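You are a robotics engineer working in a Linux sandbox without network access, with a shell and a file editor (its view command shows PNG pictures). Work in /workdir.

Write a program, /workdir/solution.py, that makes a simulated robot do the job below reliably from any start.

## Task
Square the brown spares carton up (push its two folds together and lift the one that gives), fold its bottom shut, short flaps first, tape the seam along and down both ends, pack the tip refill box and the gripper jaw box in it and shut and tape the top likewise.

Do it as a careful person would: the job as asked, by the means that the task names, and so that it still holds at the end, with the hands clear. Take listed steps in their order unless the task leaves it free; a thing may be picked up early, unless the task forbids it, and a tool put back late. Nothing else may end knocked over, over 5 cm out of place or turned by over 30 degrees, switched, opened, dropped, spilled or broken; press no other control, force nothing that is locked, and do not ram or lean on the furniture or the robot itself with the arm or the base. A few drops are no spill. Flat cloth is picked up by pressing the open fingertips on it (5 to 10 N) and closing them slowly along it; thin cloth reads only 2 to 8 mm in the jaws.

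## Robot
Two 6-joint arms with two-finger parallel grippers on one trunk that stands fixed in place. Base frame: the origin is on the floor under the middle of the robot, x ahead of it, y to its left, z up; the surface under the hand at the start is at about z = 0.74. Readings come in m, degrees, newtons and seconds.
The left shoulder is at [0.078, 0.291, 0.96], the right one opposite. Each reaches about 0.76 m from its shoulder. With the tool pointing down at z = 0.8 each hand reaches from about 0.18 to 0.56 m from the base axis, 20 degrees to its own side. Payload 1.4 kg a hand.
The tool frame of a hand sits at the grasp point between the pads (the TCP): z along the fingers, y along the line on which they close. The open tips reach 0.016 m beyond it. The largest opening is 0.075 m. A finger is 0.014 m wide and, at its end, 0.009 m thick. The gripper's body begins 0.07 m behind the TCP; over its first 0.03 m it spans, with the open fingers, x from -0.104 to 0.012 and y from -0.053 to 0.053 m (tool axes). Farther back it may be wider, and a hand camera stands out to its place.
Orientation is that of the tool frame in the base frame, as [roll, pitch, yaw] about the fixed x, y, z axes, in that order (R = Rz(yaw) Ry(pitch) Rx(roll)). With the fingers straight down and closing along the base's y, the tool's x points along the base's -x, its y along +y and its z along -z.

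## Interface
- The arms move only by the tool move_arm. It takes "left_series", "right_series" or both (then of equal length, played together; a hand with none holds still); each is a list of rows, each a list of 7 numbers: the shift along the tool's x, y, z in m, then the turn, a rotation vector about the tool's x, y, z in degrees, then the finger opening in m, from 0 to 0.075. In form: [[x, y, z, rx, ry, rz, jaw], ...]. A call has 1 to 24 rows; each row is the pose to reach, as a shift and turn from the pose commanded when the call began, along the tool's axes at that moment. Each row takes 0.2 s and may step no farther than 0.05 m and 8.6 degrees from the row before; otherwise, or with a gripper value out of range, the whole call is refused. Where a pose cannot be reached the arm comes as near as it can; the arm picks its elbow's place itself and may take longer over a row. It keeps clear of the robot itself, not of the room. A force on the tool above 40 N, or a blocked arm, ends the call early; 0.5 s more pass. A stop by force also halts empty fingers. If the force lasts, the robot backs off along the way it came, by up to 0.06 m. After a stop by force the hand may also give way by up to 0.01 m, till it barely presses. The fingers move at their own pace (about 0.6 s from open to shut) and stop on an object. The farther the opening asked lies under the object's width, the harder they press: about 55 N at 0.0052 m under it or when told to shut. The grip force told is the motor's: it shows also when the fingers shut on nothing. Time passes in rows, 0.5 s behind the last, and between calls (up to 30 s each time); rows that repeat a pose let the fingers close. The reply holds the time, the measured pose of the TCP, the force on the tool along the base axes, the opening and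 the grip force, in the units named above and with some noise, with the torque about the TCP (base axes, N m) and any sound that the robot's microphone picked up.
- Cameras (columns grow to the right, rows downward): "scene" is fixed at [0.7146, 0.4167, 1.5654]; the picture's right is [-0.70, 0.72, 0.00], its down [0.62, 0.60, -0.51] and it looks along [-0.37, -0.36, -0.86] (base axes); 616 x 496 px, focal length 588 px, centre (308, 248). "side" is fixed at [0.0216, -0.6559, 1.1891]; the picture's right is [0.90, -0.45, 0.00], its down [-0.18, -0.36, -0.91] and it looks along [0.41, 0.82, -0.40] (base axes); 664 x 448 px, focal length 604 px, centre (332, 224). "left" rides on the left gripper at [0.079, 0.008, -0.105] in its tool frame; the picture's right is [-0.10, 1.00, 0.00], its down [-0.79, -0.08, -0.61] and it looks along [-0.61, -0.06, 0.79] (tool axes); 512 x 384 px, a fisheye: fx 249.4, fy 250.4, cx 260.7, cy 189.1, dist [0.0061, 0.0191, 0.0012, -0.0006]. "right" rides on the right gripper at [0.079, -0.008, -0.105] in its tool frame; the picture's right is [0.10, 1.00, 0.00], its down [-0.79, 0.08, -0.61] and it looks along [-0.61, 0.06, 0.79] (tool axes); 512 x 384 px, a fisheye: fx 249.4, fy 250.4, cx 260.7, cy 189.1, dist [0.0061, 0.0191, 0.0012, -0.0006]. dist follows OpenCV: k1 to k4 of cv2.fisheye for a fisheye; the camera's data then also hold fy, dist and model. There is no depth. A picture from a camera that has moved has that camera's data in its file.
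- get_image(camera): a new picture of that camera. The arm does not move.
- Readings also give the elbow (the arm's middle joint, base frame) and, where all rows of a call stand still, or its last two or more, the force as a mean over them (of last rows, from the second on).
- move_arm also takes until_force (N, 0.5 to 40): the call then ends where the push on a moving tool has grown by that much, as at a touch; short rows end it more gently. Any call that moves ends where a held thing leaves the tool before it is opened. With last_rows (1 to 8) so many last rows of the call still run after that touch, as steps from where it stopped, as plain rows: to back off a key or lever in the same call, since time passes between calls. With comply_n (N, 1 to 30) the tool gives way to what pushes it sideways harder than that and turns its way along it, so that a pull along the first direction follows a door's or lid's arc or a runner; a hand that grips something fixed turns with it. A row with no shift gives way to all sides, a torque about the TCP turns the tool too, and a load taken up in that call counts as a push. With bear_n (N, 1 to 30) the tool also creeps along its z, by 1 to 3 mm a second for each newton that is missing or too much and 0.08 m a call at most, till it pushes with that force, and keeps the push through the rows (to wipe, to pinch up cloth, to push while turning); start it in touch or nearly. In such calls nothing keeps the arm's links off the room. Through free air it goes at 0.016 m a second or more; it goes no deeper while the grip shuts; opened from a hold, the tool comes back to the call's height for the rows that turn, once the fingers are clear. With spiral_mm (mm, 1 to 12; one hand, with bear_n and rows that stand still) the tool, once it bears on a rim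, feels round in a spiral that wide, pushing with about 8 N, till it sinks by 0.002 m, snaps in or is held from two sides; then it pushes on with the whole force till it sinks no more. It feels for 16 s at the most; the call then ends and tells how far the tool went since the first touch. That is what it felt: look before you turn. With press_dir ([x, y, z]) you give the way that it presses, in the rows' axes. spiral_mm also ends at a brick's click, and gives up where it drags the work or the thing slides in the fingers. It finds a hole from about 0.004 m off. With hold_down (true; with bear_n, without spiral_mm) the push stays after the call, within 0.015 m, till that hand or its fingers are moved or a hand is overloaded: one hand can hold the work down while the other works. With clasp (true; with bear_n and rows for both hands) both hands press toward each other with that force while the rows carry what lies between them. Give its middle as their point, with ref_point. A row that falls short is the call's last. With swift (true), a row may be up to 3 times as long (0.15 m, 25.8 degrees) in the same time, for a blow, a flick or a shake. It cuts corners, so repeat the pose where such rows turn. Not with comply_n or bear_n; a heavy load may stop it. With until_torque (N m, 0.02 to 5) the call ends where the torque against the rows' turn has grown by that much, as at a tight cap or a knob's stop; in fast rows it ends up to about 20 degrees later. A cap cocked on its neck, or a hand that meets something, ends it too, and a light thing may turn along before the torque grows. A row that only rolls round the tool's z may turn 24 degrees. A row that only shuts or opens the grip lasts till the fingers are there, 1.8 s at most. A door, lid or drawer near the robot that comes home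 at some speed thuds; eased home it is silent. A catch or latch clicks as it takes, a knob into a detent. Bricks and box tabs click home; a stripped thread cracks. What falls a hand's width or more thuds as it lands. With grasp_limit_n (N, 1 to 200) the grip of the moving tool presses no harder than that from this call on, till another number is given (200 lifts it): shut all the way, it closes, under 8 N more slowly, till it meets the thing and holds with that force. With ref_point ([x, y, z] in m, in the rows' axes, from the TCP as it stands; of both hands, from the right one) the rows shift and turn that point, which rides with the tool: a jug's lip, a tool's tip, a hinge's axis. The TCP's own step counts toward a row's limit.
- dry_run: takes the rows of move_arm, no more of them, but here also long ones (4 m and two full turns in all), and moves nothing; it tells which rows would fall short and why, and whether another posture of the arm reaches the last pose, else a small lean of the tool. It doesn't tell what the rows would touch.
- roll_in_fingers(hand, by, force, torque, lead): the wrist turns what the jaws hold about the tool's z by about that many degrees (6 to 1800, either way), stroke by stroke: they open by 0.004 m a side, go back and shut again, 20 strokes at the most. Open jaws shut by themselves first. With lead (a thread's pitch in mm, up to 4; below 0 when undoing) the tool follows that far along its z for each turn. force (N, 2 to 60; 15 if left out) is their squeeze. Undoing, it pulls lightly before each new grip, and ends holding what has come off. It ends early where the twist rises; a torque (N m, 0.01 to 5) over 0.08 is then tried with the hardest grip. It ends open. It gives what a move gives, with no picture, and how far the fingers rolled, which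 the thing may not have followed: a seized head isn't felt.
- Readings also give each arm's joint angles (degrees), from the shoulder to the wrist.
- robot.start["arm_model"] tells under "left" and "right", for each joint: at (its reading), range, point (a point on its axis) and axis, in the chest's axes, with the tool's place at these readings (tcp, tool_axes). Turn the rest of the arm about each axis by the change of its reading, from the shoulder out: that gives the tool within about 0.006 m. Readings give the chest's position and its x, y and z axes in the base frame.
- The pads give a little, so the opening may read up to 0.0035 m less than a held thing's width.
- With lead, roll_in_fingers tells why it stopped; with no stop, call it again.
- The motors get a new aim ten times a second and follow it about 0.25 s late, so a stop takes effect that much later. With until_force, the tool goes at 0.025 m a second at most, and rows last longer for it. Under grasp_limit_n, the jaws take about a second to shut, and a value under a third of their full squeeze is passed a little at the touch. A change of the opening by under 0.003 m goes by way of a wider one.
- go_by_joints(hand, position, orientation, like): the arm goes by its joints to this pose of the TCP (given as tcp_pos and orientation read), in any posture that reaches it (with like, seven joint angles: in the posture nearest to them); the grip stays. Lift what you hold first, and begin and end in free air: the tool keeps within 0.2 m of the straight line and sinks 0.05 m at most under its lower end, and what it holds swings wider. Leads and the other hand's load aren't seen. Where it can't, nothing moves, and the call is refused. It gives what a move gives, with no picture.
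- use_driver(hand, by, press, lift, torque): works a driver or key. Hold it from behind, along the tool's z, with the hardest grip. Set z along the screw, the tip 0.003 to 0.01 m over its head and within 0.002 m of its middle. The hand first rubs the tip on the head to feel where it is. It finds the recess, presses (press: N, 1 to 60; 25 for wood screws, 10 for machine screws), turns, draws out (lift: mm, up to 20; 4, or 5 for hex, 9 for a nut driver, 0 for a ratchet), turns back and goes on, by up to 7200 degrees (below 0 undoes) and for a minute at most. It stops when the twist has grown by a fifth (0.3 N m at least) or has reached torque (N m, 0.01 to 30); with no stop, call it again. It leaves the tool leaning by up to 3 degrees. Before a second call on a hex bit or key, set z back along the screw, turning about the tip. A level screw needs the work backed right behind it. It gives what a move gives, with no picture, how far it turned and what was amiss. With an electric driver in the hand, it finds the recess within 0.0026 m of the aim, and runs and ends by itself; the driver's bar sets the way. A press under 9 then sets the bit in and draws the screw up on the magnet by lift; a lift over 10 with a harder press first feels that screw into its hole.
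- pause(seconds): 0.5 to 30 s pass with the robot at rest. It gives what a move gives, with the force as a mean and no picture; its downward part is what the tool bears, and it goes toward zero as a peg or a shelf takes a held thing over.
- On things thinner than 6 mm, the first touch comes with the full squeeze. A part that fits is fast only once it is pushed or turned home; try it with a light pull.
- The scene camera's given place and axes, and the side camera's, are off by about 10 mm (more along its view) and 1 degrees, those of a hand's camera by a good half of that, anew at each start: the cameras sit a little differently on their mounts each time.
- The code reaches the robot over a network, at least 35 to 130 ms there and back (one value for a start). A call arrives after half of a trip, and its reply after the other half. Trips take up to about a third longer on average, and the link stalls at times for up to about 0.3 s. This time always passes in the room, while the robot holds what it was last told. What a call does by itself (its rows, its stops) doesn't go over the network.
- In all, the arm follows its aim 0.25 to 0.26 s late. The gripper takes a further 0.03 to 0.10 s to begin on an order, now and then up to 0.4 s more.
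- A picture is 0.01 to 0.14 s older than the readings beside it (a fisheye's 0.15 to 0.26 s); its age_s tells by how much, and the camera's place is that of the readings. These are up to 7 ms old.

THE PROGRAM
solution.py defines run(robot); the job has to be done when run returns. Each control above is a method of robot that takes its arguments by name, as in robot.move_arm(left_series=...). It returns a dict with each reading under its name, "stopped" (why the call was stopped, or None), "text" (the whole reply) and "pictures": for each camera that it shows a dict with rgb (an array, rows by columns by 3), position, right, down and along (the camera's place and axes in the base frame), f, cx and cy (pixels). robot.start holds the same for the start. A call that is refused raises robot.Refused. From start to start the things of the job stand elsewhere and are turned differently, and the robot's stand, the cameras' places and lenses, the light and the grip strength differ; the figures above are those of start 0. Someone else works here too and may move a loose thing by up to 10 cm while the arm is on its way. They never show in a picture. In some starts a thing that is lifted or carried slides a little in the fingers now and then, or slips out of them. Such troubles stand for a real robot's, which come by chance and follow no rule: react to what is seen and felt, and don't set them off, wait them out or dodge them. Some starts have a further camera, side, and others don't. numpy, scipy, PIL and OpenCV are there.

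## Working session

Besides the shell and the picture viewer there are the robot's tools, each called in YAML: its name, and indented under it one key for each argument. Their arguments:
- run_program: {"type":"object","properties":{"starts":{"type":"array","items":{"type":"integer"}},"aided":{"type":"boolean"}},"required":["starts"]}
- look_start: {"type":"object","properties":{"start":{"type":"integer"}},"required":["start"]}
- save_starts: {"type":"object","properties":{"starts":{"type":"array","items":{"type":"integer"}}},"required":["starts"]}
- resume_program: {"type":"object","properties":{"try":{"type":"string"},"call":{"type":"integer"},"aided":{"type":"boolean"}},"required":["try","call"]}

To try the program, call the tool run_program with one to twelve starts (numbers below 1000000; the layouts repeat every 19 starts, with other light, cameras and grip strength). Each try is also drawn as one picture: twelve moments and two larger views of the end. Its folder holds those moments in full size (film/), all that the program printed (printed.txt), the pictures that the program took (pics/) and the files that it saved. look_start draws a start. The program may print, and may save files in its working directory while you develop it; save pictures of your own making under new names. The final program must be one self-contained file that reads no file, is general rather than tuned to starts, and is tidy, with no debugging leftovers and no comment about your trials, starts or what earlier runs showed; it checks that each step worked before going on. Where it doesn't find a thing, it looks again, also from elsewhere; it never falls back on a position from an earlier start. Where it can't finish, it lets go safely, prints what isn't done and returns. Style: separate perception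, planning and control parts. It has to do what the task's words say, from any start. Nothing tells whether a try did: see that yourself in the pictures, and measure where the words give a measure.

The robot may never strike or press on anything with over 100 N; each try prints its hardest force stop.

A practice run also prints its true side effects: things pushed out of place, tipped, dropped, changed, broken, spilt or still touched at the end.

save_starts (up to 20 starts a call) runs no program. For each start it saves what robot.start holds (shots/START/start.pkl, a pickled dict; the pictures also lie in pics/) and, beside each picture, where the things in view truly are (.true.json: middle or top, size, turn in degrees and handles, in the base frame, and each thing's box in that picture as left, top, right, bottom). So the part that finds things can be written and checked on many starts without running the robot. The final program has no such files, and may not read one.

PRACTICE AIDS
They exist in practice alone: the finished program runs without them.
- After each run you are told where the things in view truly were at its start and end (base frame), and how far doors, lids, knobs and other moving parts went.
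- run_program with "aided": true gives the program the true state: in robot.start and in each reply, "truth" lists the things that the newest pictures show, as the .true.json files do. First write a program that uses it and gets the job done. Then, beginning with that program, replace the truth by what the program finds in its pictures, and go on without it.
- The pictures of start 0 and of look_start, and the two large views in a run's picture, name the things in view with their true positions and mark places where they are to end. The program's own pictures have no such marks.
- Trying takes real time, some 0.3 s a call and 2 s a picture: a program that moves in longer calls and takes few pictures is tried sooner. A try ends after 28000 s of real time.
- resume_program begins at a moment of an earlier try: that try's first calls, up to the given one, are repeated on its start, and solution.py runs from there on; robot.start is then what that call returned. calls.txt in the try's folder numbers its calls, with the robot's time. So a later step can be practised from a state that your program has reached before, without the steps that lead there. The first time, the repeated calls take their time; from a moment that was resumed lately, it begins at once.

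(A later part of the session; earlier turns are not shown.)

```bash
cd /workdir; sed -n 300,456p s/f_job.py
```

```text
        """Slides the flat carton to where both hands reach its folds."""
        start, rig = self.carton.footing(), self.rig
        across = max((0, -0.03, 0.03, -0.06, -0.09), key=lambda across: min(15, *(
            comfort(self.arms[hand], [dragging(footing, 0.03, 0, across)[k].T for footing in (start, FLAT_PLACE)], Space([]))
            for k, hand in enumerate(HANDS))))
        self.approach(*dragging(start, 0.04, 0, across))
        self.expect(self.carton.laid(FLAT_PLACE, 2))
        rig.move_both([dragging(start, 0.012, press, across) for press in (0, 6)], speed=0.05)
        straight = pose(start[:3, :3], (start + FLAT_PLACE)[:3, 3] / 2)
        goal = shifted(FLAT_PLACE, 0.012 * unit((FLAT_PLACE - start)[:3, 3]))
        rig.move_both([dragging(footing, 0.012, 6, across) for footing in (straight, goal)], speed=0.05)
        rig.move_both([dragging(goal, height, 0, across) for height in (0.012, 0.06)], speed=0.08)
        self.find(CARTON)

    def push_folds(self):
        """Pushes the two folds together, lifts the right one, and takes it past square so that it springs back square.

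        The fingers lean so that, resting on the table, their inner edges meet the folds at their hinges.
        """
        footing, wall, rig = self.carton.footing(), self.carton.angles['wall'], self.rig
        u, (left_tilt, right_tilt) = footing[:3, 0], ((12, 30), (10, 33), (14, 28))[self.pushes % 3]
        fold = {'left': np.array([-LONG / 2, 0.004]), 'right': np.array([LONG / 2, 0.004]) + WIDE * np.array(
            [cos(wall), sin(wall)])}

        def left(along=0.0, height=0.0, force=NONE, tilt=left_tilt):
            height += 2 * FINGER_THICK * (sin(tilt) - sin(left_tilt))
            return Aim(edge_on(footing, 'left', *(fold['left'] + (along, height)), tilt), force, 0)

        def right(along=0.0, height=0.0, force=NONE):
            return Aim(edge_on(footing, 'right', *(fold['right'] + (along, height)), right_tilt), force, 0)

        def corner(angle, push, press):
            along = fold['left'][0] + LONG + WIDE * cos(angle)
            return Aim(edge_on(footing, 'right', along, 0.003 + WIDE * sin(angle), 29), -push * u - press * Z)

        def reached(axis):
            return [(arm.T - aim.T)[:3, 3] @ axis for arm, aim in zip(self.arms.values(), (left(), right()))]

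        def note(index, axis):
            for hand, step in zip(HANDS, reached(axis)):
                fold[hand][index] += step

        self.approach(left(-0.02, 0.03, tilt=left_tilt + 25 * (wall > 10)), right(0.014, 0.03))
        self.expect(*(self.carton.laid(footing, angle) for angle in (85, 60, 40, 20, 2)))
        self.pushes += 1
        if wall < 10:
            rig.move(left(-0.012, 0.012), right(0.012, 0.012), speed=0.08)
            rig.move(left(-0.01, 0, -2 * Z), right(0.01, 0, -5 * Z), speed=0.04, hold=1)
            note(1, Z)
            for height in (0.0025, 0.004, 0.0055):
                rig.move([left(-0.01, height), left(0, height, 4 * u)],
                         [right(0.01, height + 0.001), right(0, height + 0.001, -4 * u)], speed=0.02)
                if np.subtract(*reached(u)) > 0:
                    break
            if not 0 < np.subtract(*reached(u)) < 0.02:
                raise Interrupted('the fingers missed the folds')
            note(0, u)
            rig.move([left(force=2 * u - 7 * Z), left(force=8 * u - 4 * Z)],
                     [right(force=-2 * u - 7 * Z), right(force=-8 * u - 4 * Z)], hold=1)
            note(0, u)
            note(1, Z)
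            for push in (8, 16, 20, 24, 28, 31):
                rig.move(left(force=push * u - (2 + 0.1 * push) * Z), right(-0.0013, 0.03, 0.5 * Z - push * u), speed=0.04, hold=2)
                if reached(Z)[1] > 0.046 or np.subtract(*reached(u)) > 0.035:
                    break
        else:
            rig.move([left(-0.02, tilt=30), left(force=-2 * Z, tilt=30)], [right(0.014), right()], speed=0.04)
        for angle, tilt, push, press in ((30, 13, 6, -1), (45, 15, 5, 0), (65, 25, 5, 1), (85, 38, 5, 3), (100, 46, 4, 8)):
            if angle > wall + 5:
                rig.move(left(force=(push - 1) * u - 2 * Z, tilt=max(tilt, 30 * (wall > 10))), corner(angle, push, press), speed=0.06)
                if length(self.arms['right'].error()) > 0.03:
                    raise Interrupted('the folds did not give')
        rig.move([left(-0.025, 0.015, tilt=46), left(-0.14, 0.08, tilt=38)])
        for angle, press in ((115, 7), (130, 5), (140, 5)):
            rig.move(right=corner(angle, 1, press), speed=0.05)
        rig.pause(3)
        for angle, press in ((115, 5), (90, 4)):
            rig.move(right=corner(angle, 0, press), speed=0.05)
        rig.move(right=shifted(self.arms['right'].aim, 0.03 * u + 0.04 * Z), speed=0.04)
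        self.find(CARTON)

    # -------------------------------------------------------------------------------------- moving the carton

    def stand(self, upward):
        """Rolls the carton till its upper end points up (1) or down (-1)."""
        for _ in range(4):
            if self.carton.T[2, 2] * upward > 0.5:
                return
            standing = abs(self.carton.T[2, 2]) > 0.5
            if standing or not can_roll(self.arms, self.carton):
                self.bring(shifted(FOLDING_PLACE, 0.035 * X))
            taped = self.carton.flap('front') > 80
            self.roll(shifted(FOLDING_PLACE, 0.045 * standing * X), 0.02 if taped and not standing else 0.01)
        raise Interrupted('the carton does not stand')

    def roll(self, goal, forward):
        aims, rolled = rolling(self.carton, goal, forward)
        rig = self.rig
        self.approach(*aims(0, 0.02, 0.025))
        self.expect(rolled, rolled.at(pose(rot(Y, 90) @ rolled.T[:3, :3], goal[:3, 3] + 0.15 * X)))
        rig.move(*aims(0, 0, 0.02))
        rig.settle(*HANDS)
        rig.move_both([aims(0, 0), aims(0, 0, squeeze=6)], speed=0.04)
        rig.move_both([aims(angle, 0.022, squeeze=6) for angle in range(0, 91, 15)], speed=0.08, turn=4)
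        rig.move_both([aims(90, -0.002, squeeze=6), aims(90, 0)], speed=0.04)
        rig.move(*aims(90, 0, 0.022), speed=0.08)
        self.find(CARTON)

    def bring(self, place, *leeway):
        """Carries the carton to a place, in stages that the hands can follow."""
        for _ in range(5):
            if near(self.carton.T, place, *leeway):
                return
            start = level([*self.carton.T[:2, 3], TABLE], yaw_of(self.carton.T))
            shift, turn = apart(start, place)
            self.carry(between(start, place, 1 / np.ceil(max(shift / 0.11, turn / 33))))
        raise Interrupted('the carton does not stay where it is put')

    def carry(self, goal):
        aims, rig = carrying(self.arms, self.carton, goal), self.rig
        self.approach(*aims(0, 0.02, 0.025))
        self.expect(self.carton.moved(goal))
        rig.move(*aims(0, 0, 0.02))
        rig.move_both([aims(0), aims(0, squeeze=5)], speed=0.04)
        rig.move_both([aims(share, 0.012, squeeze=5) for share in np.linspace(0, 1, 4)], speed=0.07, turn=3)
        rig.move_both([aims(1, -0.002, squeeze=5), aims(1)], speed=0.04)
        rig.move_both([aims(1, 0, 0.02), aims(1, 0.02, 0.025)], speed=0.1)
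        self.find(CARTON)

    def swing(self, goal):
        """Slides the standing carton to a place by its upright back flap."""
        start, rig = self.carton.rim(), self.rig
        end = shifted(goal, (start[2, 3] - TABLE) * Z)
        self.approach(pinching(start, 'left', 0.05, 0.05), at_rest('right'))
        self.expect(self.carton.at(goal))
        rig.move(pinching(start, 'left', 0, 0.05), speed=0.08)
        rig.settle('left')
        rig.move(pinching(start, 'left', 0, 0), rows=5)
        rig.move([pinching(between(start, end, k / 5), 'left', 0, 0) for k in range(1, 6)], speed=0.08, turn=4)
        rig.settle('left')
        rig.move(pinching(end, 'left', 0, 0.05), rows=4)
        rig.move(pinching(end, 'left', 0.05, 0.05))
        self.find(CARTON)

    def set_square(self):
        """Brings the carton before the robot. While both its ends are open, its walls give way easily."""
        for _ in range(3):
            if abs(self.carton.angles['wall'] - 90) < 4:
                return self.bring(FOLDING_PLACE)
            self.bring(FOLDING_PLACE, 0.05, 9)
            self.true_up(FOLDING_PLACE)
        raise Interrupted('the carton does not stay square')

    def true_up(self, goal):
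        """Takes the open carton by its long flaps and slides it to a place with its walls square."""
        start, wall, rig = self.carton.rim(), self.carton.angles['wall'], self.rig
        end = shifted(goal, (start[2, 3] - TABLE) * Z)
```

```bash
cd /workdir; cat s/e_control.py; cat s/d_planning.py | head -200
```

```text
# ======================================================================================================
# Control
# ======================================================================================================

STIFFNESS = np.array([75.0, 85, 80, 10, 12, 10])            # N m for each radian
FRICTION = np.array([0.35, 1.1, 1.0, 1.35, 1.15, 1.35])     # how far each joint trails its command
BACKLASH = np.array([0.15, 0, 0, 0.5, 0.35, 0.65])          # how far each joint trails its reading
SETTLED = np.array([0.17, 0.2, 0.2, 0.4, 0.4, 0.9])
ROW_TIME, ROW_SHIFT, ROW_TURN, ROWS = 0.2, 0.047, 8.2, 24

Load = namedtuple('Load', 'name grasp grip origin')


class Interrupted(Exception):
    """A motion was stopped, or something isn't as expected; the step may be tried again."""


class Arm:
    """What is known of one arm. Commands lead the aim by what the soft joints lose to friction and load."""

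    def __init__(self, name, start):
        self.name = name
        self.kinematics = Kinematics(start['arm_model'][name], np.array(start['chest position']))
        self.offsets, self.load = np.zeros(6), None
        self.read(start)
        self.jaw = JAW_OPEN
        self.forget_command()

    def read(self, reply):
        orientation = Rotation.from_euler('xyz', reply[self.name + '_orientation'], degrees=True).as_matrix()
        self.q_read = np.array(reply[self.name + '_joint angles'])[JOINTS]
        self.read_pose(pose(orientation, reply[self.name + '_tcp_pos']))
        self.width = reply[self.name + '_grip_width']

    def read_pose(self, T):
        self.reading, self.q_read = T, self.kinematics.inverse(T, self.q_read, 3)[0]

    @property
    def q(self):
        return self.q_read + self.offsets - BACKLASH * self.ways

    @property
    def T(self):
        return self.kinematics.forward(self.q)

    def forget_command(self):
        """After a stop the robot's commanded pose is the one that it reads."""
        self.ways, self.wrench, self.trim = np.zeros((3, 6))
        self.commanded, self.aim, self.q_aim = self.reading, self.T, self.q

    def set_offsets(self, offsets):
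        self.q_aim, self.offsets = self.q_aim + offsets - self.offsets, offsets
        self.aim = self.kinematics.forward(self.q_aim)

    def spheres(self, q, whole=False):
        """The arm's spheres in a posture, with those of what it holds."""
        spheres = self.kinematics.spheres(q, self.jaw)[:None if whole else -UPPER_ARM]
        if self.load is None:
            return spheres
        return np.vstack([spheres, placed_spheres(self.kinematics.forward(q) @ inv(self.load.grasp), self.load.grip.spheres)])

    def command_for(self, T, wrench):
        """Takes a new aim and gives the pose to command for it."""
        q = self.kinematics.inverse(T, self.q_aim)[0]
        self.ways = np.clip(self.ways + (q - self.q_aim) / 0.4, -1, 1)
        self.q_aim, self.aim, self.wrench = q, T, wrench
        if self.load is not None:
            lever = apply(T @ inv(self.load.grasp), self.load.grip.balance) - T[:3, 3]
            wrench = wrench + np.r_[Z, np.cross(lever, Z)] * self.load.grip.weight
        lead = np.degrees(self.kinematics.jacobian(q)[1].T @ wrench / STIFFNESS) + (FRICTION + BACKLASH) * self.ways
        q = q - self.offsets + lead + self.trim
        return self.kinematics.forward(np.clip(q, self.kinematics.low + 2, self.kinematics.high - 2))

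    def nudge(self):
        """The pose to command so that the joints make up what they miss; one that turns back is led gently."""
        miss = self.q_aim - self.q
        way = np.where(abs(miss) > SETTLED, np.sign(miss), 0)
        self.trim = np.where(way * self.ways > 0.9, self.trim + 0.8 * miss, np.where(way, -0.45 * FRICTION * way, self.trim))
        self.ways = np.where(way, way, self.ways)
        return self.command_for(self.aim, self.wrench)

    def error(self):
        """How far the fingertips are from their aim."""
        return apply(self.T, 0.014 * Z) - apply(self.aim, 0.014 * Z)


class Rig:
    """Moves both arms through aims."""

    def __init__(self, robot):
        self.robot, self.sounds, self.adrift, self.chance = robot, '', set(), np.random.default_rng(0)
        self.arms = {hand: Arm(hand, robot.start) for hand in HANDS}

    def _take(self, reply):
        self.sounds += str(reply.get('heard', ''))
        for arm in self.arms.values():
            arm.read(reply)

    def heard(self):
        """The sounds since this was last asked."""
        sounds, self.sounds = self.sounds, ''
        return sounds

    def move(self, left=None, right=None, speed=0.15, turn=None, rows=1, hold=0, by_joints=False, **options):
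        """Takes each hand through its poses or aims in step with the other; every leg lasts so many rows or more."""
        paths = {hand: [aim if isinstance(aim, Aim) else Aim(aim) for aim in (path if isinstance(path, list) else [path])]
                 for hand, path in zip(HANDS, (left, right)) if path is not None}
        turn = turn or np.clip(40 * speed, 2, 6)
        plan = {hand: [] for hand in paths}
        for i in range(max(map(len, paths.values()))):
            legs = {hand: self._leg(self.arms[hand], path[min(i, len(path) - 1)], by_joints) for hand, path in paths.items()}
            count = max(rows, *(int(np.ceil(max(shift / speed / ROW_TIME, bend / turn, change / 4) - 0.01))
                                for _, shift, bend, change in legs.values()))
            for hand, (along, *_) in legs.items():
                arm = self.arms[hand]
                plan[hand] += [(arm.command_for(*along(k / count)), arm.jaw) for k in range(1, count + 1)]
        self._play({hand: steps + steps[-1:] * hold for hand, steps in plan.items()}, **options)

    def move_both(self, pairs, **options):
        self.move(*map(list, zip(*pairs)), **options)

    @staticmethod
    def _leg(arm, aim, by_joints):
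        """A function that gives pose and wrench along the way to an aim; its length, its turn and its change of force."""
        start, first, q = arm.aim, arm.wrench, arm.q_aim
        end = start if aim.T is None else aim.T
        last = np.r_[aim.force, np.cross(end[:3, :3] @ aim.at, aim.force)]
        shift, bend = apart(start, end)
        swing = arm.kinematics.solve(end, q)[0] - q if by_joints else np.zeros(6)
        if aim.jaw is not None:
            arm.jaw = aim.jaw
        if shift > 0.004 or bend > 2:
            arm.trim = np.zeros(6)

        def along(share):
            T = arm.kinematics.forward(q + swing * share) if by_joints and share < 1 else between(start, end, share)
            return T, first + (last - first) * share

        return along, shift, max(bend, abs(swing).max()), length((last - first)[:3])

    def _play(self, plan, **options):
        rows, before = {hand: [] for hand in plan}, {hand: self.arms[hand].commanded for hand in plan}
        for steps in zip(*plan.values()):
            spans = [apart(before[hand], T) for hand, (T, _) in zip(plan, steps)]
            count = int(max(max(shift / ROW_SHIFT, bend / ROW_TURN) for shift, bend in spans)) + 1
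            for hand, (T, jaw) in zip(plan, steps):
                rows[hand] += [(between(before[hand], T, k / count), jaw) for k in range(1, count + 1)]
                before[hand] = T
        for first in range(0, max(map(len, rows.values())), ROWS):
            series = {}
            for hand in rows:
                arm, part = self.arms[hand], rows[hand][first:first + ROWS]
                series[hand + '_series'] = [[*untwist(inv(arm.commanded) @ T).tolist(), float(np.clip(jaw, 0, JAW_OPEN))]
                                            for T, jaw in part]
                arm.commanded = part[-1][0]
            reply = self.robot.move_arm(**series, **options)
            self._take(reply)
            if reply['stopped']:
                self._restart(HANDS, 'now the measured one' not in reply['stopped'])
                raise Interrupted(reply['stopped'])
            if 'out of reach' in reply['text']:
                miss = max(length(self.arms[hand].error()) for hand in plan)
                self._restart(plan, True)
                if miss > 0.015:
                    raise Interrupted('a pose was out of reach')
                return

    def _restart(self, hands, in_doubt):
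        """After a call that ended early, goes on from where the hands are."""
        for hand in hands:
            self.arms[hand].forget_command()
            if in_doubt:
                self.adrift.add(hand)
        self.anchor()

    def anchor(self):
        """Where a commanded pose is in doubt, commands the hand's aim outright."""
        for arm in map(self.arms.get, sorted(self.adrift)):
            T = arm.command_for(arm.aim, arm.wrench)
            orientation = Rotation.from_matrix(T[:3, :3]).as_euler('xyz', degrees=True)
            try:
                self._take(self.robot.go_by_joints(hand=arm.name, position=T[:3, 3].tolist(),
                                                   orientation=orientation.tolist(),
                                                   like=np.insert(arm.q_read, 2, 0).tolist()))
            except self.robot.Refused:
                continue
            arm.commanded = T
            self.adrift.remove(arm.name)

    def settle(self, *hands):
        """Nudges free hands till they are within 2 mm of their aims."""
        for _ in range(3):
            plan = {arm.name: [(arm.nudge(), arm.jaw)] for arm in map(self.arms.get, hands) if length(arm.error()) > 0.002}
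            if plan:
                self._play(plan)

    def travel(self, space, left=None, right=None):
        """Takes the hands to their aims through free air, one after the other."""
        goals = {hand: aim if isinstance(aim, Aim) else Aim(aim) for hand, aim in zip(HANDS, (left, right))
                 if aim is not None}
        goals = {hand: aim for hand, aim in goals.items() if aim.jaw is not None or not np.allclose(aim.T, self.arms[hand].aim)}
        while goals:
            routes = {}
            for hand, aim in goals.items():
                arm = self.arms[hand]
                arm.jaw = arm.jaw if aim.jaw is None else aim.jaw
                routes[hand] = route(arm, self.arms[OTHER[hand]], aim.T, space, self.chance)
                if routes[hand][0] <= 0:
                    break
            hand = min(routes, key=lambda name: routes[name][0])
            del goals[hand]
            self.move(**{hand: routes[hand][1]}, speed=0.15 if self.arms[hand].load else 0.2, by_joints=True,
                      hold=int(not goals))
        self.anchor()

    def pause(self, seconds):
        self._take(self.robot.pause(seconds=seconds))


# ======================================================================================================
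# Planning
# ======================================================================================================

WORK_AREA = np.array([(0.2, -0.28), (0.6, -0.335), (0.6, 0.325), (0.2, 0.29)])    # the hands sweep it low
PARKING = ((0.22, 0.7), (-0.65, 0.55))      # where things may be set aside
UNSEEN = [(block(0.4, 1.0, 0.58), pose(p=[0.73, 0, TABLE])), (block(0.9, 2.0, 0.14), pose(p=[0.6, 0, TABLE]))]
FLAT_PLACE = level([0.368, 0.06, TABLE], -90)
FOLDING_PLACE = level([0.355, 0, TABLE], -90)
TAPING_PLACES = [level([x, y, TABLE], yaw) for x, y, yaw in ((0.42, -0.035, -33), (0.41, -0.035, -34), (0.405, -0.035, -37))]
RELAXED = np.array([0, 10, 110, 30, 90, 0.0])
SIGHT_LINE = rot(Y, 20)                     # turns the line that a hand's camera sees best along onto the tool's z
CAMERA = np.array([0.079, 0, -0.105])
# Where a hand's camera may stand as seen from what it looks at: the distance, and pairs of an azimuth,
# counted toward the hand's side, and an elevation.
OUTER_BEARINGS = 0.42, ((180, 62), (150, 55), (180, 50), (150, 42), (-150, 50), (125, 55))
INNER_BEARINGS = 0.42, ((105, 45), (130, 45), (80, 42), (150, 55), (105, 30), (130, 30), (150, 35))
CLOSE_BEARINGS = 0.27, ((92, 30), (100, 30), (100, 40), (105, 33), (110, 28))


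class Aim:
    """A tool pose (None: stay), the force to exert there at a point in tool axes, and the jaws' opening."""

    def __init__(self, T=None, force=NONE, jaw=None, at=0.012 * Z):
        self.T, self.force, self.jaw, self.at = T, np.asarray(force, float), jaw, at


# ------------------------------------------------------------------------------------------ free ways

class Space:
    """The boxes that an arm has to keep off."""

    def __init__(self, solids):
        solids = [*solids, *ROBOT_STAND, TABLE_TOP]
        self.R = np.array([T[:3, :3] for _, T in solids])
        self.p = np.array([T[:3, 3] for _, T in solids])
        self.half = np.array([solid.half for solid, _ in solids])

    def gaps(self, spheres):
        """For each box, how far the nearest of the spheres is from it."""
        beyond = abs((spheres[None, :, :3] - self.p[:, None]) @ self.R) - self.half[:, None]
        return (length(np.maximum(beyond, 0)) + np.minimum(beyond.max(axis=2), 0) - spheres[:, 3]).min(axis=1)


def gap_between(these, those):
    """How far the spheres of two arms are apart, beyond what the robot itself keeps between them."""
    return (length(these[:, None, :3] - those[None, :, :3]) - these[:, 3:] - those[:, 3]).min() - 0.035


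def route(arm, other, goal, space, chance, clearance=0.025):
    """A way by the joints to a pose. Gives how much clearance it lacks at its worst, and its poses."""
    kinematics, obstacle = arm.kinematics, other.spheres(other.q_aim, whole=True)

    def room(q):
        spheres = arm.spheres(q)
        return np.r_[space.gaps(spheres), gap_between(spheres, obstacle)]

    start, end = arm.q_aim, kinematics.solve(goal, arm.q_aim)[0]
    room_at_start, room_at_end = room(start), room(end)

    def lack(way, limit):
        worst = 0.0
        for a, b in zip(way, way[1:]):
            for q in np.linspace(a, b, int(abs(b - a).max() / 4) + 2)[1:]:
                near_ends = np.minimum(room_at_start + 0.001 * abs(q - start).max(),
                                       room_at_end + 0.001 * abs(q - end).max())
                worst = max(worst, (np.minimum(clearance, near_ends - 0.004) - room(q)).max())
                if worst >= limit:
                    return worst
        return worst

    best = lack([start, end], 1), []
    for attempt in range(120):
        if best[0] <= 0:
            break
        vias = []
        for share in ([0.5], [0.15, 0.85])[attempt % 2]:
            T = kinematics.forward(start + (end - start) * np.clip(share + 0.2 * chance.normal(), 0, 1))
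            detour = (0.04 * SIDE[arm.name] * Y + 0.1 * Z + 0.06 * chance.normal(size=3)) * min(1, 0.25 + attempt / 40)
            via = kinematics.inverse(shifted(T, detour), start + (end - start) * share, 12)[0]
            vias.append(np.clip(via, kinematics.low + 8, kinematics.high - 8))
        best = min(best, (lack([start, *vias, end], best[0]), vias), key=lambda tried: tried[0])
    return best[0], [kinematics.forward(q) for q in best[1]] + [goal]


def comfort(arm, poses, space=None, jaw=0.0):
    """A measure in degrees of how easily an arm takes some poses in turn; below 0 it can't."""
    q, worst = RELAXED, np.inf
    for k, T in enumerate(poses):
        q, miss = arm.kinematics.inverse(T, q, 25) if k else arm.kinematics.solve(T, q)
        worst = min(worst, arm.kinematics.ease(q, miss))
        if space and worst > 0:
            worst = min(worst, 2000 * space.gaps(arm.kinematics.spheres(q, jaw)[:-UPPER_ARM]).min())
    return worst


# ------------------------------------------------------------------------------------------ viewpoints

def gaze(target, azimuth, elevation, distance, roll):
    """The tool pose from which the hand's camera looks at a point."""
    away = rot(Z, azimuth) @ rot(Y, -elevation) @ X
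    R = axes(-away, -Z) @ rot(Z, roll) @ SIGHT_LINE
    return pose(R, target + distance * away - R @ CAMERA)


def viewpoints(arm, target, space, other_arm, scene_camera, bearings=None):
    """Poses from which a hand sees a point; first those in which the arm leaves the scene camera's view free."""
    marks = target + np.array(list(product((-0.1, 0, 0.1), (-0.13, 0, 0.13), (-0.03, 0.05))))
    distance, directions = bearings or (OUTER_BEARINGS if target[1] * SIDE[arm.name] > 0.15 else INNER_BEARINGS)
    found = []
    for azimuth, elevation in directions:
        for roll in (0, 45, -45, 90):
            T = gaze(target, azimuth * SIDE[arm.name], elevation, distance, roll * SIDE[arm.name])
            q, miss = arm.kinematics.inverse(T, RELAXED, 20)
            spheres = arm.kinematics.spheres(q, JAW_OPEN)
            room = min(space.gaps(spheres[:-UPPER_ARM]).min(), gap_between(spheres, other_arm))
            if arm.kinematics.ease(q, miss) > 8 and room > 0.04:
                hidden = nearest_sphere(spheres * [1, 1, 1, 1.4], scene_camera, unit(marks - scene_camera))
                found.append(((hidden < length(marks - scene_camera)).mean() + 0.03 * len(found), T))
                break
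    return [T for _, T in sorted(found, key=lambda view: view[0])]


def at_rest(hand):
    return Aim(slanted([0.3, 0.3 * SIDE[hand], 1.0], Y * SIDE[hand], 10))


def calibration_poses(arm, other, target, space, count=9):
    """Poses from which a hand sees the flat carton, with its joints as differently bent as can be."""
    chance, side, postures = np.random.default_rng(1), SIDE[arm.name], []
    obstacle = other.spheres(other.q_aim, whole=True)
    for _ in range(250):
        azimuth, elevation, distance, roll = chance.uniform((50, 35, 0.27, -110), (200, 88, 0.38, 110))
        q, miss = arm.kinematics.inverse(gaze(target, azimuth * side, elevation, distance, roll), RELAXED, 12)
        spheres = arm.kinematics.spheres(q, JAW_OPEN)
        if (arm.kinematics.ease(q, miss) > 10 and space.gaps(spheres[:-UPPER_ARM]).min() > 0.025
                and gap_between(spheres, obstacle) > 0.045):
            postures.append(q)
    chosen = [arm.q_aim]
    for _ in range(min(count, len(postures))):
        chosen.append(max(postures, key=lambda q: length((q - chosen) * [1.5, 1.5, 1.5, 1, 1, 0.6]).min()))
    tour = [chosen.pop(0)]
    while chosen:
        tour.append(chosen.pop(int(abs(chosen - tour[-1]).max(axis=1).argmin())))
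    return [arm.kinematics.forward(q) for q in tour[1:]]


# ------------------------------------------------------------------------------------------ grasps

def fingertips(point, z, x, reach=0.010):
    """The tool pose that puts the spot this far beyond the TCP on a point."""
    R = axes(z, x)
    return pose(R, np.asarray(point) - reach * R[:, 2])


def slanted(point, out, tilt):
    """Fingertips on a point, with the hand leaning toward out and its camera outermost."""
    return fingertips(point, -unit(out) * sin(tilt) - Z * cos(tilt), unit(out))


def gun_grasp(tilt=12, turn=0, along=0.0):
    """The tool's pose in the gun's axes: on the handle close behind the roll, leaning back from it."""
    R = axes(-Z * cos(tilt) - HANDLE_WAY * sin(tilt), -HANDLE_WAY) @ rot(Z, turn)
    return pose(R, HANDLE + (along - 0.041) * HANDLE_WAY - 0.001 * Z)


def box_grasp(box, pitch, along=0.0, roll=0):
    """The tool's pose in a box's axes: across it at its top, with the hand's camera toward the box's +x."""
    return pose(rot(X, roll) @ rot(Y, pitch) @ np.diag([1, -1, -1]), [along, 0, box.size[2] / 2 - 0.002])


def turned_round(box):
    return box.at(box.T @ level(NONE, 180))


def grasp_comfort(arm, thing, grasp, space):
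    T = thing.T @ grasp
    return comfort(arm, [shifted(T, 0.06 * Z), T], space, min(thing.grip.width + 0.028, JAW_OPEN))


def best_grasp(arm, choices, space):
    """Of some triples of a cost, a thing and a grasp, the best; it is given with its comfort in place of the cost."""
    rated = [(grasp_comfort(arm, thing, grasp, space), cost, thing, grasp) for cost, thing, grasp in choices]
    ease, _, thing, grasp = max(rated, key=lambda choice: (choice[0] > 3, min(choice[0], 20) - choice[1]))
    return ease, thing, grasp


def packing_grasps(box, hand, place):
    """The grasps with which a hand fits in the carton while the box is at this place along it."""
    return [(0.3 * pitch, candidate, box_grasp(box, pitch, 0.003 - 0.0017 * pitch + SIDE[hand] * place))
            for candidate, pitch in product((box, turned_round(box)), (0, 10, 20))]


def moving_grasps(thing):
    """The grasps with which a thing can be set elsewhere."""
    if not isinstance(thing, Box):
        return [(cost, thing, gun_grasp(*way)) for cost, way in enumerate(
            ((12, 0, 0), (30, 0, 0), (0, 0, 0.01), (12, 180, 0.015), (30, 180, 0.01)))]
```

```bash
cd /workdir; sed -n 200,400p s/d_planning.py; cat s/a_geometry.py; cat dev.py; cat lgs.sh; cat build.sh
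```

```text
            ((12, 0, 0), (30, 0, 0), (0, 0, 0.01), (12, 180, 0.015), (30, 180, 0.01)))]
    return [(0.05 * abs(pitch) + 100 * along + 0.4 * abs(roll), box, box_grasp(thing, pitch, along, roll))
            for box, pitch, along, roll in product((thing, turned_round(thing)), (-20, 0, 20, 40), (0, 0.03), (0, 15, -15))]


def footprint(*things):
    return cv2.convexHull(np.float32(np.vstack([thing.corners()[:, :2] for thing in things])))[:, 0]


def clearance(these, those):
    """About how far two convex polygons are apart; below 0 they overlap."""
    gaps = []
    for a, b in ((these, those), (those, these)):
        sides = unit(np.roll(a, -1, axis=0) - a)
        normals = np.c_[sides[:, 1], -sides[:, 0]]
        gaps.append(((b @ normals.T).min(axis=0) - (a @ normals.T).max(axis=0)).max())
    return max(gaps)


def parking_places(thing, taken, turns):
    """The thing at free places of the table, clear of the polygons taken; the nearest come first."""
    (near, far), (right, left) = PARKING
    steps = product(np.arange(-0.3, 0.31, 0.02), np.arange(-0.36, 0.37, 0.02), turns)
    for x, y, turn in sorted(steps, key=lambda step: np.hypot(*step[:2]) + 0.0005 * abs(step[2])):
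        moved = thing.nudged({'x': x, 'y': y, 'yaw': turn})
        shape = footprint(moved)
        if ((shape > (near, right)) & (shape < (far, left))).all() and all(
                clearance(shape, polygon) > gap for polygon, gap in taken):
            yield moved


# ------------------------------------------------------------------------------------------ the carton

def edge_on(footing, hand, along, height, tilt, across=0.0):
    """Shut fingers that lean out along the lying carton, with their inner edge at a place of its footing."""
    inward = SIDE[hand] * X
    middle = np.array([along, across, height]) - FINGER_THICK * (inward * cos(tilt) + Z * sin(tilt))
    return footing @ fingertips(middle, inward * sin(tilt) - Z * cos(tilt), -Y, FINGER_END)


def dragging(footing, height, press=0, across=0.0):
    """Both hands on the flat carton."""
    return [Aim(edge_on(footing, hand, along, height, 15, across), -press * Z, 0)
            for hand, along in zip(HANDS, (-0.03, 0.17))]


def rolling(carton, goal, forward):
    """Plans a quarter roll away from the robot, with the carton clasped by its short walls.

    The hands take it near its middle, forward of it by so much. Gives a function that tells the hands' aims
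    for an angle, a height over the table, a gap to the walls and a squeeze, and the carton as it ends.
    """
    middle = np.mean([T[:3, 3] for _, T in carton.solids()], axis=0)
    start = level(middle, yaw_of(carton.T)) @ pose(p=-forward * Y)
    corners, held = apply(inv(start), carton.corners()), inv(start) @ carton.T
    end = goal @ pose(p=-held[2, 3] * Y)

    def aims(angle, height, gap=0.0, squeeze=0):
        frame = between(start, end, angle / 90)
        frame[2, 3] = TABLE + 0.002 + height - (corners @ rot(X, -angle).T)[:, 2].min()
        frame = frame @ pose(rot(X, 52 - angle))
        return [Aim(frame @ slanted(-side * X * (0.116 + gap), -side * X, 49) @ pose(rot(Z, -145 * side)),
                    side * squeeze * frame[:3, 0], 0) for side in SIDE.values()]

    return aims, carton.at(end @ pose(rot(X, -90)) @ held)


def can_roll(arms, carton):
    """Whether the hands can take the lying carton for a roll, with some room left to the robot's stand."""
    aims = rolling(carton, FOLDING_PLACE, 0.01)[0](0, 0.01, 0.01)
    return all(comfort(arms[hand], [aim.T, shifted(aim.T, -0.017 * X)], Space([])) > 3 for hand, aim in zip(HANDS, aims))


def carrying(arms, carton, goal):
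    """Plans to clasp the carton high on two walls and set it down at a goal.

    Gives a function that tells the hands' aims for a share of the way, a height, a gap and a squeeze.
    """
    start = carton.rim()
    end = shifted(goal, (start[2, 3] - TABLE) * Z)
    axis = 0 if abs(wrapped(yaw_of(start) + 90)) < 45 else 1
    space = Space(carton.solids())

    def aim(hand, style, share, height=0.0, gap=0.0, squeeze=0):
        frame = between(start, end, share)
        out = frame[:3, axis] * np.sign(start[1, axis]) * SIDE[hand]
        point = frame[:3, 3] + out * ((LONG, WIDE)[axis] / 2 + 0.011 + gap) + Z * (height - 0.018)
        return Aim(slanted(point, rot(Z, style[0]) @ out, 48) @ pose(rot(Z, style[1])), -squeeze * out, 0)

    def ease(hand, style):
        return min(comfort(arms[hand], [aim(hand, style, share, 0.02, 0.02).T for share in (0, 1)]) - 15,
                   comfort(arms[hand], [aim(hand, style, 0, 0, 0.006).T], space))

    styles = list(product((-50, -35, -20, 0, 20, 35, 50), (-135, -90, -45, 45, 90, 135, 180)))
    best = {hand: max(styles, key=lambda style: ease(hand, style)) for hand in HANDS}
    return lambda *place, **more: [aim(hand, best[hand], *place, **more) for hand in HANDS]


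def flap_axes(inward, angle):
    """The direction along a flap at this angle, and that out of its outer face."""
    return Z * cos(angle) + inward * sin(angle), Z * sin(angle) - inward * cos(angle)


def on_short_flap(rim, hand, angle, push=0, gap=0.0):
    """Shut fingers on the outside of the short flap on a hand's side."""
    inward = SIDE[hand] * X
    along, out = flap_axes(inward, angle)
    point = -inward * LONG / 2 - Z * BOARD + along * (0.058 - 0.00004 * angle) + out * (BOARD + 0.005 + gap)
    tilt = np.interp(angle, (-30, 0, 90, 150), (60, 55, 40, 20))
    return Aim(rim @ slanted(point, -inward, tilt), -push * rim[:3, :3] @ out, 0)


def in_short_flap(rim, hand, angle, push=0, gap=0.0, height=0.0):
    """Shut fingers on the inside of the short flap on a hand's side, which is bent out by this angle."""
    inward = SIDE[hand] * X
    along, out = flap_axes(inward, -angle)
    point = -inward * (LONG / 2 - (FINGER_THICK + gap) * cos(angle)) + along * 0.055
    point = point + Z * (0.004 * sin(angle) - BOARD + height)
    return Aim(rim @ fingertips(point, -Z, -Y, 0.012), push * rim[:3, :3] @ out, 0)


def on_long_flap(rim, wall, angle, push=0, gap=0.0, radius=0.052):
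    """Shut fingers on the outside of a long flap: the right hand's on the front one, the left hand's on the back one."""
    inward, place, lean, tilt, thick = {'front': (Y, -0.055, -Y, 57, 0.006),
                                        'back': (-Y, -0.03, 0.9 * Y - X, 50, 0.006 + 0.004 * cos(angle))}[wall]
    along, out = flap_axes(inward, angle)
    point = X * place - inward * WIDE / 2 + along * radius + out * (BOARD + thick + gap)
    return Aim(rim @ slanted(point, lean, tilt), -push * rim[:3, :3] @ out, 0)


def astride_back_flap(rim, across, height, jaw, pull=0):
    """The left hand with a finger on either side of the back flap; the inner one keeps the short flap down."""
    return Aim(rim @ slanted([-0.06, across, height], -X, 50), -pull * rim[:3, 1], jaw)


def against_front_wall(rim, gap, push=0):
    return Aim(rim @ slanted([-0.03, -0.08 - gap, -0.012], -Y, 57), push * rim[:3, 1], 0)


def pinching(rim, hand, height, jaw, wall=90):
    """The left hand round the upright back flap, or the right hand round the front flap."""
    side = SIDE[hand]
    point = side * np.array([WIDE / 2 * cos(wall) - 0.04, WIDE / 2 * sin(wall) + BOARD / 2, 0]) + Z * (0.048 + height)
    return Aim(rim @ slanted(point, -side * X, 35), jaw=jaw)


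def on_both_flaps(rim, angle, press=0, height=0.0):
    """The left hand with a finger on either long flap."""
    along, out = flap_axes(-Y, angle)
    finger = Y * WIDE / 2 + 0.047 * along + out * [0, 0.008, 0.009]
    return Aim(rim @ slanted([-0.06, 0, finger[2] + height], -X, 25), -press * Z, 2 * finger[1] - FINGER_THICK)


def beside_seam(rim, along, across, height=0.0, press=0):
    """The left hand on the shut back flap, with its elbow out of the tape gun's way."""
    point = [along, across, BOARD + 0.008 + height]
    return Aim(rim @ fingertips(point, 0.33 * X - 0.53 * Y - Z, rot(Z, 108) @ -X, 0.012), -press * Z, 0)


def gun_on_seam(rim, along, height, lean):
    """The gun with its roller over the seam, leading toward the left wall; its handle leans that way."""
    return rim @ pose(rot(Y, -lean) @ np.column_stack([X, Z, -Y]), [along, 0, BOARD + height])


def taping_place(leaflets):
    """The first of some handy places at which the gun keeps clear of the leaflet, or else the clearest."""
    def gap(place):
        spheres = placed_spheres(gun_on_seam(shifted(place, 0.105 * Z), 0.135, -0.05, -8), GUN_SPHERES)
        return Space(solids_of(leaflets)).gaps(spheres)[:-len(ROBOT_STAND) - 1].min(initial=0.02)

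    return max(TAPING_PLACES, key=gap)


def beside_box(carton, hand, across, height, tilt, pitch=0):
    """Shut fingers in the carton, with their tips this high over its floor."""
    R = rot(X, -tilt) @ rot(Z, 180 * (hand == 'left')) @ rot(Y, pitch) @ np.diag([1, -1, -1])
    return Aim(floor_of(carton) @ pose(R, [0, across, height]) @ pose(p=-FINGER_END * Z), jaw=0)


def floor_of(carton):
    return level([*carton.T[:2, 3], TABLE + 0.0085], yaw_of(carton.T))


def in_carton(carton, box, hand, along, across, height, tilt, pitch):
    """The pose of a box this high over the floor of the carton."""
    rise = box.size[2] / 2 * cos(tilt) + box.size[1] / 2 * abs(sin(tilt)) + height
    return floor_of(carton) @ pose(rot(X, -tilt) @ rot(Z, 180 * (hand == 'left')) @ rot(Y, pitch), [along, across, rise])
"""Squares up a flat carton, shuts and tapes its bottom, packs two boxes in it, and shuts and tapes its top.

The file has six parts: geometry, models of the robot and the things, perception, planning, control and
the job that ties them together. Lengths are in metres, angles in degrees and forces in newtons.
"""
import copy
from collections import namedtuple
from functools import lru_cache
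from itertools import product

import cv2
import numpy as np
from scipy.optimize import least_squares
from scipy.spatial.transform import Rotation


# ======================================================================================================
# Geometry
# ======================================================================================================

X, Y, Z = np.eye(3)
NONE = np.zeros(3)


def sin(degrees):
    return np.sin(np.radians(degrees))


def cos(degrees):
    return np.cos(np.radians(degrees))


def length(vectors):
    return np.linalg.norm(vectors, axis=-1)


def unit(vectors):
    vectors = np.asarray(vectors, float)
    return vectors / np.maximum(length(vectors), 1e-12)[..., None]


def wrapped(degrees, period=360):
    return (degrees + period / 2) % period - period / 2


def skew(v):
    return np.array([[0, -v[2], v[1]], [v[2], 0, -v[0]], [-v[1], v[0], 0]])


def rot(axis, degrees):
    K = skew(unit(axis))
    return np.eye(3) + sin(degrees) * K + (1 - cos(degrees)) * K @ K


def rotvec(R):
    return Rotation.from_matrix(R).as_rotvec()


def axes(z, x):
    """The rotation with this z axis and its x axis as near to x as can be."""
    z = unit(z)
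    x = unit(x - z * np.dot(x, z))
    return np.column_stack([x, skew(z) @ x, z])


def pose(R=np.eye(3), p=NONE):
    T = np.eye(4)
    T[:3, :3], T[:3, 3] = R, p
    return T


def level(p, yaw):
    return pose(rot(Z, yaw), p)


def inv(T):
    return pose(T[:3, :3].T, -T[:3, :3].T @ T[:3, 3])


def apply(T, points):
    return np.asarray(points) @ T[:3, :3].T + T[:3, 3]


def shifted(T, by):
    return pose(T[:3, :3], T[:3, 3] + by)


def yaw_of(T):
    return np.degrees(np.arctan2(T[1, 0], T[0, 0]))


def twist(step):
    """The pose that a shift and a rotation vector in degrees stand for."""
    return pose(rot(step[3:], length(step[3:])), step[:3])


def untwist(T):
    return np.r_[T[:3, 3], np.degrees(rotvec(T[:3, :3]))]


def between(A, B, share):
    return A @ twist(share * untwist(inv(A) @ B))


def apart(A, B):
    """The distance and the angle between two poses."""
    step = untwist(inv(A) @ B)
    return length(step[:3]), length(step[3:])


# ---- DEV ----
import pickle, sys, time, glob, os, re
np.set_printoptions(precision=1, suppress=True, linewidth=200)
LOG = open('log.txt', 'w')
def where():
    f, out = sys._getframe(1), []
    while f:
        if isinstance(f.f_locals.get('self'), Workplace) and f.f_code.co_name not in ('attempt', '<lambda>', 'find_', '<listcomp>'):
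            out.append(f'{f.f_code.co_name}:{f.f_lineno - JOB0}')
        f = f.f_back
    return '<'.join(out[:2])
def log(*a, loud=False):
    print(f'[{SPY.n}]', *a, file=LOG, flush=True)
    if loud: print(f'[{SPY.n}]', *a)
def mm(v): return np.round(1000 * np.asarray(v)).astype(int)
class Spy:
    def __init__(s, robot):
        s.robot, s.start, s.Refused, s.n, s.t, s.truth, s.job, s.looks = robot, robot.start, robot.Refused, 0, robot.start['t'], {}, None, 0
        s.last, s.moved = robot.start, 0
    def __getattr__(s, name):
        def call(**kw):
            s.n += 1
            r = getattr(s.robot, name)(**kw); s.t = r.get('t', s.t)
            for t in r.get('truth', ()): s.truth[t['name'].replace('brown spares carton', 'c').strip()] = dict(t, n=s.n)
            if name != 'get_image': s.last = r; s.moved = s.n
            return r
        return call
def true_thing(thing):
    t = {k: v for k, v in SPY.truth.items() if v['n'] >= SPY.moved}
    if thing.name == CARTON:
        best = None
        if thing.angles['wall'] < 5 and 'c' in t: return thing.laid(level(t['c']['centre'], wrapped(t['c']['yaw'] + 90, 180) - 90), 2)
        for flip in (0, 1):
            nm = lambda w: FACING[w] if flip else w
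            ends = dict(zip(ENDS, ('top', 'bottom') if flip else ('bottom', 'top'))); A = {}
            for w in ('left', 'right', 'back'):
                if f'c {w} wall' in t: A['wall'] = t[f'c {w} wall']['now'] if (w != 'back') != flip else 180 - t[f'c {w} wall']['now']
            names = []
            for w in ('front', 'back', 'left', 'right'):
                names.append('c' if nm(w) == 'front' else f'c {nm(w)} wall')
                for e in ENDS:
                    names.append(f'c {nm(w)} {ends[e]} flap')
                    if names[-1] in t: A[e, w] = t[names[-1]]['now']
            c = thing.at(np.eye(4), False, A); pairs = [(T[:3, 3], t[n]['centre']) for (_, T), n in zip(c.solids(), names) if n in t]
            if len(pairs) < 4: return None
            P, Q = map(np.array, zip(*pairs)); R = Rotation.align_vectors(Q - Q.mean(0), P - P.mean(0))[0].as_matrix()
            c = c.at(pose(R, Q.mean(0) - R @ P.mean(0)))
            if best is None or apart(c.T, thing.T)[1] < apart(best.T, thing.T)[1]: best = c
        return best
    g = t.get('blue tape gun' if thing.name == GUN else thing.name)
    if g is None: return None
    if thing.name == GUN:
        a = thing.T[:3, :3] @ [-0.03, 0.09, 0]; b = np.array(g['handles'][0]) - g['centre']
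        R = Rotation.align_vectors([unit(b)], [unit(a)])[0].as_matrix() @ thing.T[:3, :3]
        return thing.at(pose(R, np.array(g['centre']) - R @ [0.031, 0.147, 0]), False)
    if thing.name == LEAFLET: return thing.at(level(g['centre'], g['yaw']))
    return thing.at(level(g['centre'], yaw_of(thing.T) + wrapped(g['yaw'] - yaw_of(thing.T), 180)), False)
def tell(t):
    s = f'{mm(t.T[:3, 3])} y{yaw_of(t.T):.0f}'
    if t.name == CARTON:
        s += f" up{t.T[2, 2]:.1f} w{t.angles['wall']:.0f} " + ' '.join(','.join(f'{t.angles[e, w]:.0f}' for w in WALLS) for e in ENDS)
    return s
class Keeper(pickle.Pickler):
    def persistent_id(s, o):
        if o is SPY: return 'SPY'
        if isinstance(o, type) and globals().get(o.__name__) is o and o.__module__ == Job.__module__: return o.__name__
class Loader(pickle.Unpickler):
    def persistent_load(s, n): return globals()[n]
def keep(name, o):
    with open(name, 'wb') as f: Keeper(f).dump(o)
_init = Picture.__init__
def init(self, *a): _init(self, *a); self.args = a
Picture.__init__ = init
_locate = locate
def locate(pictures, guesses, others, *a):
    t0 = time.process_time(); thing, verdict = _locate(pictures, guesses, others, *a); t0 = time.process_time() - t0
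    true = true_thing(thing); r = LASTFIT.get(id(thing)); SPY.looks += 1; LASTFIT.clear()
    keep(f'look{SPY.looks:03d}.pkl', dict(pictures=[p.args for p in pictures], guesses=guesses, others=others, more=a, thing=thing, true=true, where=where(), truth=SPY.truth))
    s = f'L{SPY.looks} {where()} {thing.name} {verdict} ' + (f'{r.found[0]:.0f}/{r.expected[0]:.0f} s{min(99, 1000 * r.scatter):.1f} ' if r else '') + f'{t0:.0f}s {tell(thing)}'
    if true:
        true = true.at(getattr(SPY.job, 'bias', np.eye(4)) @ true.T, False)
        s += f' err {mm((thing.T - true.T)[:3, 3])} {apart(thing.T, true.T)[1]:.1f}' + (' true' + tell(true).split(' up')[1][4:] if thing.name == CARTON and true.angles['wall'] > 5 else '')
    log(s); return thing, verdict
LASTFIT = {}; _fit = fit
def fit(*a, **k):
    r = _fit(*a, **k); LASTFIT[id(r.things[0])] = r; return r
_calibrate = calibrate
def calibrate(kin, mounts, sightings, carton):
    r = _calibrate(kin, mounts, sightings, carton); true = true_thing(r[2]); keep('calib.pkl', (mounts, sightings, carton, true))
    if true: SPY.job.bias = r[2].T @ inv(true.T)
    log('calib', ''.join(s.camera[0].upper() if s.q is None else s.camera[0] for s in sightings), *r[0].values(), *[untwist(inv(mounts[k]) @ r[1][k]) * [1e3, 1e3, 1e3, 1, 1, 1] for k in mounts], 'err', true and mm((r[2].T - true.T)[:3, 3]))
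    return r
MOVES = []
_play = Rig._play
def play(self, plan, **k):
    try: _play(self, plan, **k)
    finally:
        x = [l for l in SPY.last['text'].split('\n') if not l.startswith(('left_', 'right_', 'chest', 't:', 'left joints', 'right joints', 'stop'))]
        log(' ', where(), *[f"{h[0]} e{mm(a.error())} w{1000 * a.width:.0f} F{np.round(SPY.last[h + '_ft_force']).astype(int)}" for h in plan for a in [self.arms[h]]], *x, truth_now())
        w = where().split(':')[0]
        MOVES.extend(dict(n=SPY.n, h=h, w=where(), q=a.q, aim=a.q_aim, ways=a.ways, trim=a.trim, wrench=a.wrench, load=a.load and a.load.name, F=SPY.last[h + '_ft_force'], rows=len(plan[h])) for h in plan for a in [self.arms[h]])
        if w in globals().get('WATCH', {}):
            for cam in WATCH[w]:
                try: cv2.imwrite(f'w{SPY.n:04d}_{cam}.jpg', SPY.robot.get_image(camera=cam)['pictures'][cam]['rgb'][..., ::-1]); SPY.n += 1
                except Exception: pass
def truth_now():
    if CARTON not in SPY.job.things: return ''
    t = true_thing(SPY.job.things[CARTON].at(resting=False, angles={'wall': max(6, SPY.job.things[CARTON].angles['wall'])}))
    if t is None: return ''
    T = getattr(SPY.job, 'bias', np.eye(4)) @ t.T
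    s = f"| {mm(T[:3, 3])} y{yaw_of(T):.0f} r{np.degrees(np.arctan2(T[2, 1], T[2, 2])):.0f} p{np.degrees(np.arcsin(T[2, 0])):.0f} w{t.angles['wall']:.0f} " + ','.join(f"{t.angles['upper', w]:.0f}" for w in WALLS)
    same, SPY.told = s == SPY.__dict__.get('told', ''), s
    return '' if same else s
Rig._play = play
_route = route
def route(*a, **k):
    r = _route(*a, **k)
    if r[0] > 0.005: log('route lack', a[0].name, mm(r[0]), where())
    return r
_Int = Interrupted.__init__
def Int(self, *a):
    _Int(self, *a); log('INTERRUPTED', where(), str(a[0])[:110], loud=True); SPY.ints = SPY.__dict__.get('ints', 0) + 1
    if SPY.ints > globals().get('INTS', 3): raise SystemExit
Interrupted.__init__ = Int
_find = Workplace.find
def find_(self, *a, **k):
    r = _find(self, *a, **k); keep(f'state{SPY.n:04d}.pkl', (SPY.t, SPY.step, self)); return r
Workplace.find = find_
_attempt = Workplace.attempt
def attempt(self, step, *a):
    SPY.step += 1; SPY.job = self
    if SPY.step < SPY.first: return
    log('STEP', self.steps()[SPY.step][0], f'{SPY.t:.0f}s cpu {time.process_time():.0f}'); keep(f'state{SPY.n:04d}.pkl', (SPY.t, SPY.step, self))
    if SPY.step > globals().get('LAST', 99): raise SystemExit
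    return _attempt(self, step, *a)
Workplace.attempt = attempt
_run, _Job = run, Job
def run(robot):
    global SPY
    SPY = Spy(robot); SPY.step, SPY.first = -1, 0
    if robot.start['t'] > 0:
        SPY.start = dict(robot.start)
        _, SPY.first, job = Loader(open(glob.glob(f'/workdir/runs/{RESUME[0]}*/state{RESUME[1]:04d}.pkl')[0], 'rb')).load(); SPY.n = RESUME[1]
        for arm in job.arms.values(): arm.read(robot.start)
        Job.__init__ = lambda self, robot: (self.__dict__.update(job.__dict__), globals().get('on_resume', lambda j: 0)(self))[0]
    try: _run(SPY)
    except SystemExit: pass
    keep('moves.pkl', MOVES)
    log('END', f'{SPY.t:.0f}s cpu {time.process_time():.0f}', loud=True)
_seen_grasp = seen_grasp
def seen_grasp(picture, mount, thing, grasp):
    g = _seen_grasp(picture, mount, thing, grasp); r = list(LASTFIT.values())[-1]; SPY.looks += 1
    keep(f'look{SPY.looks:03d}.pkl', dict(pictures=[picture.args], mount=mount, thing=thing, grasp=grasp, g=g))
    log(f'L{SPY.looks}', where(), f'grasp {r.found[0]:.0f}/{r.expected[0]:.0f}', untwist(inv(g) @ grasp) * [1e3, 1e3, 1e3, 1, 1, 1]); return g
_taped_shares = taped_shares
def taped_shares(pictures, carton, others):
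    r = _taped_shares(pictures, carton, others); log('tape', (100 * r).round(), loud=True); return r
_shows_inside = shows_inside
def shows_inside(picture, carton, box):
    r = _shows_inside(picture, carton, box); t = SPY.truth.get(box.name); c = true_thing(carton)
    log('inside', r, t and c and (mm(apply(inv(floor_of(c)), t['centre'])), round(wrapped(t['yaw'] - yaw_of(c.T), 180)))); return r
#!/bin/bash
W=600 /workdir/lg.sh "$@" | sed 's/<[a-z_]*:[0-9]*//; s/hand out of reach, approached as far as the arm can: row [0-9, ]*(row/OOR(/g; s/the arm would meet the//g; s/; the commanded pose is now.*//; s/ 0,0,0,0 0,0,0,0//' | cut -c1-${C:-170}
#!/bin/bash
# ./build.sh [dev files...] -> solution.py
cd /workdir; cat s/[a-z]_*.py "$@" > solution.py
if [ -n "$1" ]; then echo "JOB0 = $(cat s/[a-e]_*.py | wc -l)" >> solution.py; fi
```

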